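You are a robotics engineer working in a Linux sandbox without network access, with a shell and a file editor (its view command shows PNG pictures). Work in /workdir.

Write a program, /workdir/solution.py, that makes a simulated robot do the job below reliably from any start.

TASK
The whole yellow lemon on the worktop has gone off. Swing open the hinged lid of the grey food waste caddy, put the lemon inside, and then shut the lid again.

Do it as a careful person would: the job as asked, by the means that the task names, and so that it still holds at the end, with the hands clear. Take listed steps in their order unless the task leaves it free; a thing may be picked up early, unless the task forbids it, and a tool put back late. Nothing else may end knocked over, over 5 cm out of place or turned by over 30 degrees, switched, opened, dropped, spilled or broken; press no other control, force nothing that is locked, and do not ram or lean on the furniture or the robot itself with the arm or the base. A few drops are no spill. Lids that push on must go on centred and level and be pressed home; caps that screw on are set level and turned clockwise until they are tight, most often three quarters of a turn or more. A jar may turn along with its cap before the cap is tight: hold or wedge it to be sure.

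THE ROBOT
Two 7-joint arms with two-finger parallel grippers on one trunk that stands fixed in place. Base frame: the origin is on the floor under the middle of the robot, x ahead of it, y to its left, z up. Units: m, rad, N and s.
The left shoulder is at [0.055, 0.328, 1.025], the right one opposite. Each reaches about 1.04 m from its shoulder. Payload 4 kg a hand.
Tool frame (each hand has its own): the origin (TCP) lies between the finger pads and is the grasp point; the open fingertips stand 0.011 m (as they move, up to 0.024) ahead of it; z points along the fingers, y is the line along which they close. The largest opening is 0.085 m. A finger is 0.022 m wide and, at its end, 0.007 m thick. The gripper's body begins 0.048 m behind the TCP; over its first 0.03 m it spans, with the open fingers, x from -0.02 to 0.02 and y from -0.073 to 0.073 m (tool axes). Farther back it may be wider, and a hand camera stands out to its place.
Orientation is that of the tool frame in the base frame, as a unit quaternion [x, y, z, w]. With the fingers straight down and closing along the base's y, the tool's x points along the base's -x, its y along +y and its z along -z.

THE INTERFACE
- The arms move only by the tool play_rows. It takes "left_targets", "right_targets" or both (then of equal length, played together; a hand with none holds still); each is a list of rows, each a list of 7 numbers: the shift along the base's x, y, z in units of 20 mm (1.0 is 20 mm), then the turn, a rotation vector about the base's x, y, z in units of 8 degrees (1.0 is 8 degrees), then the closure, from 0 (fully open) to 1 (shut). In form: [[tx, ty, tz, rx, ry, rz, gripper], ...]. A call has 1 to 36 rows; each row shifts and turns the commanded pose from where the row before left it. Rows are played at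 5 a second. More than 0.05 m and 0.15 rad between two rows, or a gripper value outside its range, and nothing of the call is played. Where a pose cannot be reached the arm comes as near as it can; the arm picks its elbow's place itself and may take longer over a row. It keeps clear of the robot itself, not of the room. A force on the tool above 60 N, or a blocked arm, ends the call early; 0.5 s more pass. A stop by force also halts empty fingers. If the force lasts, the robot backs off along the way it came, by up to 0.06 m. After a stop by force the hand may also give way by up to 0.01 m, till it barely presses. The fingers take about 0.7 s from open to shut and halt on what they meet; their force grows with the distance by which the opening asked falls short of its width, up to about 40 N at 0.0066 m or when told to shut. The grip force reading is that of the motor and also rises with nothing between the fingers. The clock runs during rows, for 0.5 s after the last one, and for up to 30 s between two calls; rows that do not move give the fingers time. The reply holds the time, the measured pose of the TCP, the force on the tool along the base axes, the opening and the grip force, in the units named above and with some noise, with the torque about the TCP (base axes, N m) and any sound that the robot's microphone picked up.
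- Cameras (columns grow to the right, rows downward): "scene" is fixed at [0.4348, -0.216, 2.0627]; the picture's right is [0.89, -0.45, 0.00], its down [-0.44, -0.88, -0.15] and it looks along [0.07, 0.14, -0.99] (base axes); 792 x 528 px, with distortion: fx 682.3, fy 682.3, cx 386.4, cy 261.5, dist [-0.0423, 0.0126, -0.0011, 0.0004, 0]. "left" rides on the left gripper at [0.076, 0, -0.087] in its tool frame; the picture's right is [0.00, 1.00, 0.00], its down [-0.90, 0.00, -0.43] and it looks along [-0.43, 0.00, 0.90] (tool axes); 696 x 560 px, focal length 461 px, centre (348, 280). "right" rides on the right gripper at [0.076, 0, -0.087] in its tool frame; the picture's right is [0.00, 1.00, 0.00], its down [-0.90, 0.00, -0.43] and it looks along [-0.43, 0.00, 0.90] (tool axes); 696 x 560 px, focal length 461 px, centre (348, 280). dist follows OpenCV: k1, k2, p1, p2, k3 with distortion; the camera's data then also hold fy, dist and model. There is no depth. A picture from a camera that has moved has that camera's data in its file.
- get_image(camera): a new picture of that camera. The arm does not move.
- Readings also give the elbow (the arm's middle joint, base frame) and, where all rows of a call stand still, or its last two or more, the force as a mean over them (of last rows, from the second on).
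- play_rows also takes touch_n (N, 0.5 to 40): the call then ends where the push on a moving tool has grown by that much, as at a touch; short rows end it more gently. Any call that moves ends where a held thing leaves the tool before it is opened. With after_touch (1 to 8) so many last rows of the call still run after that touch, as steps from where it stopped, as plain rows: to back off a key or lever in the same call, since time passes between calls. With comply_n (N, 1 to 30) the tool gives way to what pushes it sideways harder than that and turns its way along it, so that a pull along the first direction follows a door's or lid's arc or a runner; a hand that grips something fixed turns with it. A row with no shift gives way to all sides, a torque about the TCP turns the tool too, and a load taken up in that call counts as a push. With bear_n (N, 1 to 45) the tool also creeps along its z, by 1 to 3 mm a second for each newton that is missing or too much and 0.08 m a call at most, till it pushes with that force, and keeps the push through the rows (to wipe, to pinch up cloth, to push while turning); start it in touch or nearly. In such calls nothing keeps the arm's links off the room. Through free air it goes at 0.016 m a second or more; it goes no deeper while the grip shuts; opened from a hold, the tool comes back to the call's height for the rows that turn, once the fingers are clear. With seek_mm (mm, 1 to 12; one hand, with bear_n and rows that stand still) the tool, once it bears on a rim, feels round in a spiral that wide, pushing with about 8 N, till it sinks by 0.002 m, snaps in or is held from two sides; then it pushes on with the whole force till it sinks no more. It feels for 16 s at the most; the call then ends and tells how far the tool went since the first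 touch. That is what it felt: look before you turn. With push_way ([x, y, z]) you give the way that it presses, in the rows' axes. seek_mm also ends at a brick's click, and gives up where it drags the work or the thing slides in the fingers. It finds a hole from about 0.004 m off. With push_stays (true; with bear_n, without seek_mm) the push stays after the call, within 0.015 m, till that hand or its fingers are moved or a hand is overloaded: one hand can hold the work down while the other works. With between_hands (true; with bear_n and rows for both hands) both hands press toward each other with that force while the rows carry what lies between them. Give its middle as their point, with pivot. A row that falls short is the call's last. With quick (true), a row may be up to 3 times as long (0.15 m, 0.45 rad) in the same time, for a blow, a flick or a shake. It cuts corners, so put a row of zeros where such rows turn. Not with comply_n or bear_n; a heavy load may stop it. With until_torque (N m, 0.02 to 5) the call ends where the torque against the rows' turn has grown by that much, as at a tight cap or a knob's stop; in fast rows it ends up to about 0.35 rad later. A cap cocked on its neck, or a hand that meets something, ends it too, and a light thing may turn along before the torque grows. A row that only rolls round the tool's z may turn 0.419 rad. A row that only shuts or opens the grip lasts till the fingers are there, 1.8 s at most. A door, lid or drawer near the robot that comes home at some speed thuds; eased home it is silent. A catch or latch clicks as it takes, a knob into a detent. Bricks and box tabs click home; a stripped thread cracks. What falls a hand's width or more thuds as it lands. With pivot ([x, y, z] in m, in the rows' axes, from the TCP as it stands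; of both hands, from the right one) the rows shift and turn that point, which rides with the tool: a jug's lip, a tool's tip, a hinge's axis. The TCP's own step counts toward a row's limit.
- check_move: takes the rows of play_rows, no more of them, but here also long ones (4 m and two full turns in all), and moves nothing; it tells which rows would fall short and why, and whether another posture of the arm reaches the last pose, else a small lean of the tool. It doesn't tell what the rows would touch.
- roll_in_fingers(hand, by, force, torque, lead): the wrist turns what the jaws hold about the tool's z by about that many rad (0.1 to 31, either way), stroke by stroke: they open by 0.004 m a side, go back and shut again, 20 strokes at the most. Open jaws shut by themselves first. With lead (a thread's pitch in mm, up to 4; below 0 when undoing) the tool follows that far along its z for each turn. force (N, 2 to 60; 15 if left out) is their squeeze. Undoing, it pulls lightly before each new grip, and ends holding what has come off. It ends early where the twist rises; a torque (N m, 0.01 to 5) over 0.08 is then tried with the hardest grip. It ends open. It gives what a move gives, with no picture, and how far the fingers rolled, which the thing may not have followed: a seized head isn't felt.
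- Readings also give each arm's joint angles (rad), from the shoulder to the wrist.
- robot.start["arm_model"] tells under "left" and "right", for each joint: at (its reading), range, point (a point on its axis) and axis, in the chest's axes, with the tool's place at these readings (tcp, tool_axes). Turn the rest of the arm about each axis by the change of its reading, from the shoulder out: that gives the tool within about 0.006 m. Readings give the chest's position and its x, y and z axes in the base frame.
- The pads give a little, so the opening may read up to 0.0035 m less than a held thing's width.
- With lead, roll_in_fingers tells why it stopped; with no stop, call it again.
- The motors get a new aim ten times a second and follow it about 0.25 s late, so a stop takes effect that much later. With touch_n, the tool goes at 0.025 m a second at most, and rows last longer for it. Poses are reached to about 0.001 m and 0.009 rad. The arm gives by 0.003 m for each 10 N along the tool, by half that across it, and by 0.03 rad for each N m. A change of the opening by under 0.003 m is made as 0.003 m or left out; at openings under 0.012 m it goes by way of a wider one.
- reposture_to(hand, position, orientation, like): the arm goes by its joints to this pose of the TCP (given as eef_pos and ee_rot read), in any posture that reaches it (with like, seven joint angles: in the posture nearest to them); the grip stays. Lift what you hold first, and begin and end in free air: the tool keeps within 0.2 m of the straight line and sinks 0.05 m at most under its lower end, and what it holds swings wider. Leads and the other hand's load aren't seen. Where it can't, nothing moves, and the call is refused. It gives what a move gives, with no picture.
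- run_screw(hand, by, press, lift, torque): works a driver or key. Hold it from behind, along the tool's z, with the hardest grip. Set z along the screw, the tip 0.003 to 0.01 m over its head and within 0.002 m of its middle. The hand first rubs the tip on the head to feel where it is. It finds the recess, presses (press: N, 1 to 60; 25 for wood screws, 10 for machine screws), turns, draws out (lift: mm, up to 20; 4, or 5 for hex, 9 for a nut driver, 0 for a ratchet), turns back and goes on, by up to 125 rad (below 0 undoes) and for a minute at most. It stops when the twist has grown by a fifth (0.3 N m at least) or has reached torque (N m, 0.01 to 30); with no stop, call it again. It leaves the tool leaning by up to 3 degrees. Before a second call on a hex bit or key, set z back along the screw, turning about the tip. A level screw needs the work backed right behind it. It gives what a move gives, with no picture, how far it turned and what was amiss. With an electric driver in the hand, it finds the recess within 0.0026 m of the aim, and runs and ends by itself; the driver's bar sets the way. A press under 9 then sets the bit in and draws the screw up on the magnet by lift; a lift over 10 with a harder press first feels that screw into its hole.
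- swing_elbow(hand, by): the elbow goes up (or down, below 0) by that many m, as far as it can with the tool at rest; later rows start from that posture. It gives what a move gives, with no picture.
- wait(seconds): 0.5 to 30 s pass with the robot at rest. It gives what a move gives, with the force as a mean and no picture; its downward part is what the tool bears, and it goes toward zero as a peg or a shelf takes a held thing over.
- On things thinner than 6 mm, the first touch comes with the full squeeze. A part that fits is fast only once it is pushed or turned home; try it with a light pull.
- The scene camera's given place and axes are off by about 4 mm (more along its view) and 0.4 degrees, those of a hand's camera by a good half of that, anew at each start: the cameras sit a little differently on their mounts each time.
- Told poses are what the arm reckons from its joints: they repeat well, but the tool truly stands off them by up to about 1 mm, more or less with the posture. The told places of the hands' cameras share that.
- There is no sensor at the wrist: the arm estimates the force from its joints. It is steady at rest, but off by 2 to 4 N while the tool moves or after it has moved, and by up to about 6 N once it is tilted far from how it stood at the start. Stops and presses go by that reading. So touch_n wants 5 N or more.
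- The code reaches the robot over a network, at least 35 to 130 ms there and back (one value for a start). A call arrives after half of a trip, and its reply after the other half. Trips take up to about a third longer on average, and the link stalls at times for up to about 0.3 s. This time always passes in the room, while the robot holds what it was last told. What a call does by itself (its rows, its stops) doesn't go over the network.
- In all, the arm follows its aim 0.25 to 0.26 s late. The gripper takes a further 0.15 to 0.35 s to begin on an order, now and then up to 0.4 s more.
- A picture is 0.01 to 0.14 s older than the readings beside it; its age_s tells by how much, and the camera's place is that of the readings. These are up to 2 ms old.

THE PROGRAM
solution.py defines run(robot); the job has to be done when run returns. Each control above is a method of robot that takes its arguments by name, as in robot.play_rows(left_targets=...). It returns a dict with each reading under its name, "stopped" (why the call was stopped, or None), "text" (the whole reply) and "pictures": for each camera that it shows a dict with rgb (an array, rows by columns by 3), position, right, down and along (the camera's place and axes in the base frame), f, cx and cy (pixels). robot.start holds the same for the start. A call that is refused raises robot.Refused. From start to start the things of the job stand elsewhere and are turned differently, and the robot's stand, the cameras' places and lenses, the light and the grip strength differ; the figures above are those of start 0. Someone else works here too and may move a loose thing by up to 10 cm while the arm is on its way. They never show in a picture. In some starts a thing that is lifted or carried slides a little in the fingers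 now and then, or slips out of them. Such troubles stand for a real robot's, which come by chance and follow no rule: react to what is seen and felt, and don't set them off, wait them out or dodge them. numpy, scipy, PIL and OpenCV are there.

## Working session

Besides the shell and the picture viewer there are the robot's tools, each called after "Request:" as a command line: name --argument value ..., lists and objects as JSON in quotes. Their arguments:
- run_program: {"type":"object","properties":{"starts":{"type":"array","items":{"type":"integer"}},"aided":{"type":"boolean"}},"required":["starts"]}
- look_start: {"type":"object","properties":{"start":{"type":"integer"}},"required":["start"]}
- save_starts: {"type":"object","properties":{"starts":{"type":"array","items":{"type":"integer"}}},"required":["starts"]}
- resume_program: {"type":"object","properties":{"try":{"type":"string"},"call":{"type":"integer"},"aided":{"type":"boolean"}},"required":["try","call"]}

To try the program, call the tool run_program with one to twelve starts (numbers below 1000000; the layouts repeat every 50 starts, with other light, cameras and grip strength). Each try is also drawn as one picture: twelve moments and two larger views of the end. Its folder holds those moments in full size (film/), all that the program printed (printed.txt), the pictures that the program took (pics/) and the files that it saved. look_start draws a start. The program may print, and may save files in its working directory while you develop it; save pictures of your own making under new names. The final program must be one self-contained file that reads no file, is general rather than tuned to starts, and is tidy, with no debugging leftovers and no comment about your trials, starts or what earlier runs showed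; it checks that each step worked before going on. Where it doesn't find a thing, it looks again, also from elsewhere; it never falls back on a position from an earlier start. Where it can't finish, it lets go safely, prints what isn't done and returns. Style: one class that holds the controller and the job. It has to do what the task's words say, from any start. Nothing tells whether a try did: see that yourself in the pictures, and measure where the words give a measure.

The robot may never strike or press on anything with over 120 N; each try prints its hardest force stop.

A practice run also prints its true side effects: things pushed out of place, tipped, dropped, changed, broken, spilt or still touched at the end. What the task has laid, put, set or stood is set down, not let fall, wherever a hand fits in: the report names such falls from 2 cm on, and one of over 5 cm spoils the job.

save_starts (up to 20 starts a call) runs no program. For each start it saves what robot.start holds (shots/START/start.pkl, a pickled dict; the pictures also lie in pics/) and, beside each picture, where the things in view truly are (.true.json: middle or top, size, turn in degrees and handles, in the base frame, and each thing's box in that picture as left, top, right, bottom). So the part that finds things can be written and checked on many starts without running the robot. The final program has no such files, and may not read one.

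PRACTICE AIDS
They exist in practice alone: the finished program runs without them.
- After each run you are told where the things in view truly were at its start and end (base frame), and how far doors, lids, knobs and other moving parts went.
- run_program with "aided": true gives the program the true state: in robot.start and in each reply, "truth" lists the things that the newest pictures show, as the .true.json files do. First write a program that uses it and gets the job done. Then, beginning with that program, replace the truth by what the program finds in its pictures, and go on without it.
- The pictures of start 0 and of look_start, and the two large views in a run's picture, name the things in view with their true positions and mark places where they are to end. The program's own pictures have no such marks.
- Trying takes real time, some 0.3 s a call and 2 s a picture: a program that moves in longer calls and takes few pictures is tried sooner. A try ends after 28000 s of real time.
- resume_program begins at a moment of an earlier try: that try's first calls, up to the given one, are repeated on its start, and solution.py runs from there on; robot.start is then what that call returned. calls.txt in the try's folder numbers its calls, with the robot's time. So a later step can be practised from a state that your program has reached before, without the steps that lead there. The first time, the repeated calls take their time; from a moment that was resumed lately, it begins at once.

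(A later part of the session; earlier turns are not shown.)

Request:
run_program --starts '[16,20,28,3,8,29,9,19]' --aided true

```text
start 16: the program ran to its end; ended at 189 s after 146 calls; force stops 0; side effects: none; picture: runs/019_start16/film.png
truly, at the start (base frame, m): food waste caddy lid middle [0.655, -0.069, 1.095], turned to -0.0 degrees (shut 0.0, open 108.0); lemon middle [0.683, 0.112, 0.928]; food waste caddy middle [0.654, -0.069, 0.994], turned 98.0 degrees; food waste caddy handle middle [0.561, -0.083, 1.053], turned to -94.0 degrees (shut -94.0, open 94.0)
truly, at the end (base frame, m): food waste caddy lid middle [0.643, -0.071, 1.095], turned to -0.0 degrees (shut 0.0, open 108.0); lemon middle [0.683, 0.112, 0.928]; food waste caddy middle [0.642, -0.072, 0.994], turned 98.0 degrees; food waste caddy handle middle [0.549, -0.084, 1.053], turned to -94.0 degrees (shut -94.0, open 94.0)
truly, parts that move: food waste caddy lid turns from 0 (shut) to 108 (open) degrees: -0 at the start, -0 to 108 on the way, -0 at the end; food waste caddy handle turns from -94 (shut) to 94 (open) degrees: -94 at the start, -94 to -94 on the way, -94 at the end; spray rocker turns from 12 (shut) to 0 (open) degrees: 0 at the start, 0 to 0 on the way, 0 at the end; pause button slides from 3 (shut) to 0 (open) mm: -0 at the start, -0 to -0 on the way, -0 at the end; spray head slides from 0 (shut) to 150 (open) mm: -0 at the start, -0 to -0 on the way, -0 at the end; tap spout turns from -29 (shut) to 75 (open) degrees: -29.3 at the start, -29.3 to -29.3 on the way, -29.3 at the end

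start 20: the program ran to its end; ended at 190 s after 146 calls; force stops 0; side effects: none; picture: runs/019_start20/film.png
truly, at the start (base frame, m): food waste caddy lid middle [0.654, -0.123, 1.095], turned to -0.0 degrees (shut 0.0, open 108.0); lemon middle [0.574, 0.077, 0.928]; food waste caddy middle [0.653, -0.122, 0.994], turned 41.0 degrees; food waste caddy handle middle [0.592, -0.051, 1.053], turned to -94.0 degrees (shut -94.0, open 94.0)
truly, at the end (base frame, m): food waste caddy lid middle [0.64, -0.108, 1.095], turned to -0.0 degrees (shut 0.0, open 108.0); lemon middle [0.574, 0.077, 0.928]; food waste caddy middle [0.64, -0.107, 0.994], turned 40.0 degrees; food waste caddy handle middle [0.58, -0.035, 1.053], turned to -94.0 degrees (shut -94.0, open 94.0); spray rocker middle [0.947, 0.166, 1.151], turned to 0.0 degrees (shut 12.0, open 0.0)
truly, parts that move: food waste caddy lid turns from 0 (shut) to 108 (open) degrees: -0 at the start, -0 to 108 on the way, -0 at the end; food waste caddy handle turns from -94 (shut) to 94 (open) degrees: -94 at the start, -94 to -94 on the way, -94 at the end; pause button slides from 3 (shut) to 0 (open) mm: -0 at the start, -0 to -0 on the way, -0 at the end; spray rocker turns from 12 (shut) to 0 (open) degrees: 0 at the start, 0 to 0 on the way, 0 at the end; spray head slides from 0 (shut) to 150 (open) mm: -0 at the start, -0 to -0 on the way, -0 at the end

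start 28: the program ran to its end; ended at 191 s after 145 calls; force stops 0; side effects: none; picture: runs/019_start28/film.png
truly, at the start (base frame, m): food waste caddy lid middle [0.667, -0.286, 1.095], turned to -0.0 degrees (shut 0.0, open 108.0); lemon middle [0.64, 0.354, 0.928]; food waste caddy middle [0.666, -0.286, 0.994], turned 116.0 degrees; food waste caddy handle middle [0.582, -0.327, 1.053], turned to -94.0 degrees (shut -94.0, open 94.0)
truly, at the end (base frame, m): food waste caddy lid middle [0.65, -0.294, 1.095], turned to -0.0 degrees (shut 0.0, open 108.0); lemon middle [0.64, 0.354, 0.928]; food waste caddy middle [0.649, -0.295, 0.994], turned 116.0 degrees; food waste caddy handle middle [0.565, -0.336, 1.053], turned to -94.0 degrees (shut -94.0, open 94.0); sponge middle [0.875, -0.29, 0.914]
truly, parts that move: food waste caddy lid turns from 0 (shut) to 108 (open) degrees: -0 at the start, -0 to 108 on the way, -0 at the end; food waste caddy handle turns from -94 (shut) to 94 (open) degrees: -94 at the start, -94 to -94 on the way, -94 at the end; spray head slides from 0 (shut) to 150 (open) mm: -0 at the start, -0 to -0 on the way, -0 at the end; spray rocker turns from 12 (shut) to 0 (open) degrees: 0 at the start, 0 to 0 on the way, 0 at the end; pause button slides from 3 (shut) to 0 (open) mm: -0 at the start, -0 to -0 on the way, -0 at the end

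start 3: the program ran to its end; ended at 191 s after 145 calls; force stops 0; side effects: none; picture: runs/019_start3/film.png
truly, at the start (base frame, m): food waste caddy lid middle [0.603, -0.206, 1.095], turned to -0.0 degrees (shut 0.0, open 108.0); lemon middle [0.715, 0.252, 0.928]; food waste caddy middle [0.604, -0.206, 0.994], turned -65.0 degrees; food waste caddy handle middle [0.689, -0.167, 1.053], turned to -94.0 degrees (shut -94.0, open 94.0)
truly, at the end (base frame, m): food waste caddy lid middle [0.618, -0.198, 1.095], turned to -0.0 degrees (shut 0.0, open 108.0); lemon middle [0.715, 0.252, 0.928]; food waste caddy middle [0.619, -0.198, 0.994], turned -66.0 degrees; food waste caddy handle middle [0.704, -0.16, 1.053], turned to -94.0 degrees (shut -94.0, open 94.0)
truly, parts that move: food waste caddy lid turns from 0 (shut) to 108 (open) degrees: -0 at the start, -0 to 108 on the way, -0 at the end; food waste caddy handle turns from -94 (shut) to 94 (open) degrees: -94 at the start, -94 to -94 on the way, -94 at the end; pause button slides from 3 (shut) to 0 (open) mm: -0 at the start, -0 to -0 on the way, -0 at the end; spray rocker turns from 12 (shut) to 0 (open) degrees: 0 at the start, 0 to 0 on the way, 0 at the end; spray head slides from 0 (shut) to 150 (open) mm: -0 at the start, -0 to -0 on the way, -0 at the end; tap spout turns from -29 (shut) to 75 (open) degrees: -29.3 at the start, -29.3 to -29.3 on the way, -29.3 at the end

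start 8: the program ran to its end; ended at 182 s after 145 calls; force stops 0; side effects: none; picture: runs/019_start8/film.png
truly, at the start (base frame, m): food waste caddy lid middle [0.678, -0.261, 1.095], turned to -0.0 degrees (shut 0.0, open 108.0); lemon middle [0.701, 0.103, 0.928]; food waste caddy middle [0.679, -0.261, 0.994], turned -70.0 degrees; food waste caddy handle middle [0.767, -0.23, 1.053], turned to -94.0 degrees (shut -94.0, open 94.0)
truly, at the end (base frame, m): food waste caddy lid middle [0.698, -0.255, 1.095], turned to -0.0 degrees (shut 0.0, open 108.0); lemon middle [0.701, 0.103, 0.928]; food waste caddy middle [0.699, -0.255, 0.994], turned -71.0 degrees; food waste caddy handle middle [0.788, -0.225, 1.053], turned to -94.0 degrees (shut -94.0, open 94.0)
truly, parts that move: food waste caddy lid turns from 0 (shut) to 108 (open) degrees: -0 at the start, -0 to 108 on the way, -0 at the end; food waste caddy handle turns from -94 (shut) to 94 (open) degrees: -94 at the start, -94 to -94 on the way, -94 at the end; pause button slides from 3 (shut) to 0 (open) mm: -0 at the start, -0 to -0 on the way, -0 at the end; spray rocker turns from 12 (shut) to 0 (open) degrees: 0 at the start, 0 to 0 on the way, 0 at the end; spray head slides from 0 (shut) to 150 (open) mm: -0 at the start, -0 to -0 on the way, -0 at the end; tap spout turns from -29 (shut) to 75 (open) degrees: -29.3 at the start, -29.3 to -29.3 on the way, -29.3 at the end

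start 29: the program ran to its end; ended at 212 s after 146 calls; force stops 0; side effects: none; picture: runs/019_start29/film.png
truly, at the start (base frame, m): food waste caddy lid middle [0.664, -0.31, 1.095], turned to -0.0 degrees (shut 0.0, open 108.0); lemon middle [0.582, 0.191, 0.928]; food waste caddy middle [0.665, -0.31, 0.994], turned -112.0 degrees; food waste caddy handle middle [0.752, -0.346, 1.053], turned to -94.0 degrees (shut -94.0, open 94.0)
truly, at the end (base frame, m): food waste caddy lid middle [0.678, -0.314, 1.097], turned to -0.0 degrees (shut 0.0, open 108.0); lemon middle [0.582, 0.191, 0.928]; food waste caddy middle [0.68, -0.314, 0.995], turned -114.0 degrees; food waste caddy handle middle [0.765, -0.352, 1.055], turned to -94.0 degrees (shut -94.0, open 94.0); sponge middle [0.875, -0.29, 0.914]
truly, parts that move: food waste caddy lid turns from 0 (shut) to 108 (open) degrees: -0 at the start, -0 to 108 on the way, -0 at the end; food waste caddy handle turns from -94 (shut) to 94 (open) degrees: -94 at the start, -94 to -94 on the way, -94 at the end

start 9: the program ran to its end; ended at 276 s after 204 calls; force stops 0; side effects: none; picture: runs/019_start9/film.png
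truly, at the start (base frame, m): food waste caddy lid middle [0.672, -0.411, 1.096], turned to -0.0 degrees (shut 0.0, open 108.0); lemon middle [0.632, 0.069, 0.928]; food waste caddy middle [0.673, -0.41, 0.995], turned 7.0 degrees
truly, at the end (base frame, m): food waste caddy lid middle [0.668, -0.392, 1.095], turned to -0.0 degrees (shut 0.0, open 108.0); lemon middle [0.632, 0.069, 0.928]; food waste caddy middle [0.668, -0.391, 0.994], turned 4.0 degrees; food waste caddy handle middle [0.662, -0.297, 1.053], turned to -94.0 degrees (shut -94.0, open 94.0); sponge middle [0.875, -0.34, 0.914]; cut glass carafe middle [0.994, -0.21, 0.994], turned -82.0 degrees
truly, parts that move: food waste caddy lid turns from 0 (shut) to 108 (open) degrees: -0 at the start, -0 to 108 on the way, -0 at the end; food waste caddy handle turns from -94 (shut) to 94 (open) degrees: -94 at the start, -94 to -94 on the way, -94 at the end

start 19: the program ran to its end; ended at 279 s after 196 calls; force stops 0; side effects: none; picture: runs/019_start19/film.png
truly, at the start (base frame, m): food waste caddy lid middle [0.58, -0.259, 1.095], turned to -0.0 degrees (shut 0.0, open 108.0); lemon middle [0.506, 0.17, 0.928]; food waste caddy middle [0.58, -0.258, 0.994], turned 16.0 degrees; food waste caddy handle middle [0.554, -0.168, 1.053], turned to -94.0 degrees (shut -94.0, open 94.0)
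truly, at the end (base frame, m): food waste caddy lid middle [0.574, -0.23, 1.095], turned to -0.0 degrees (shut 0.0, open 108.0); lemon middle [0.506, 0.17, 0.928]; food waste caddy middle [0.574, -0.229, 0.994], turned 8.0 degrees; food waste caddy handle middle [0.561, -0.136, 1.053], turned to -94.0 degrees (shut -94.0, open 94.0); sponge middle [0.825, -0.24, 0.914]
truly, parts that move: food waste caddy lid turns from 0 (shut) to 108 (open) degrees: -0 at the start, -0 to 108 on the way, -0 at the end; food waste caddy handle turns from -94 (shut) to 94 (open) degrees: -94 at the start, -94 to -94 on the way, -94 at the end
```

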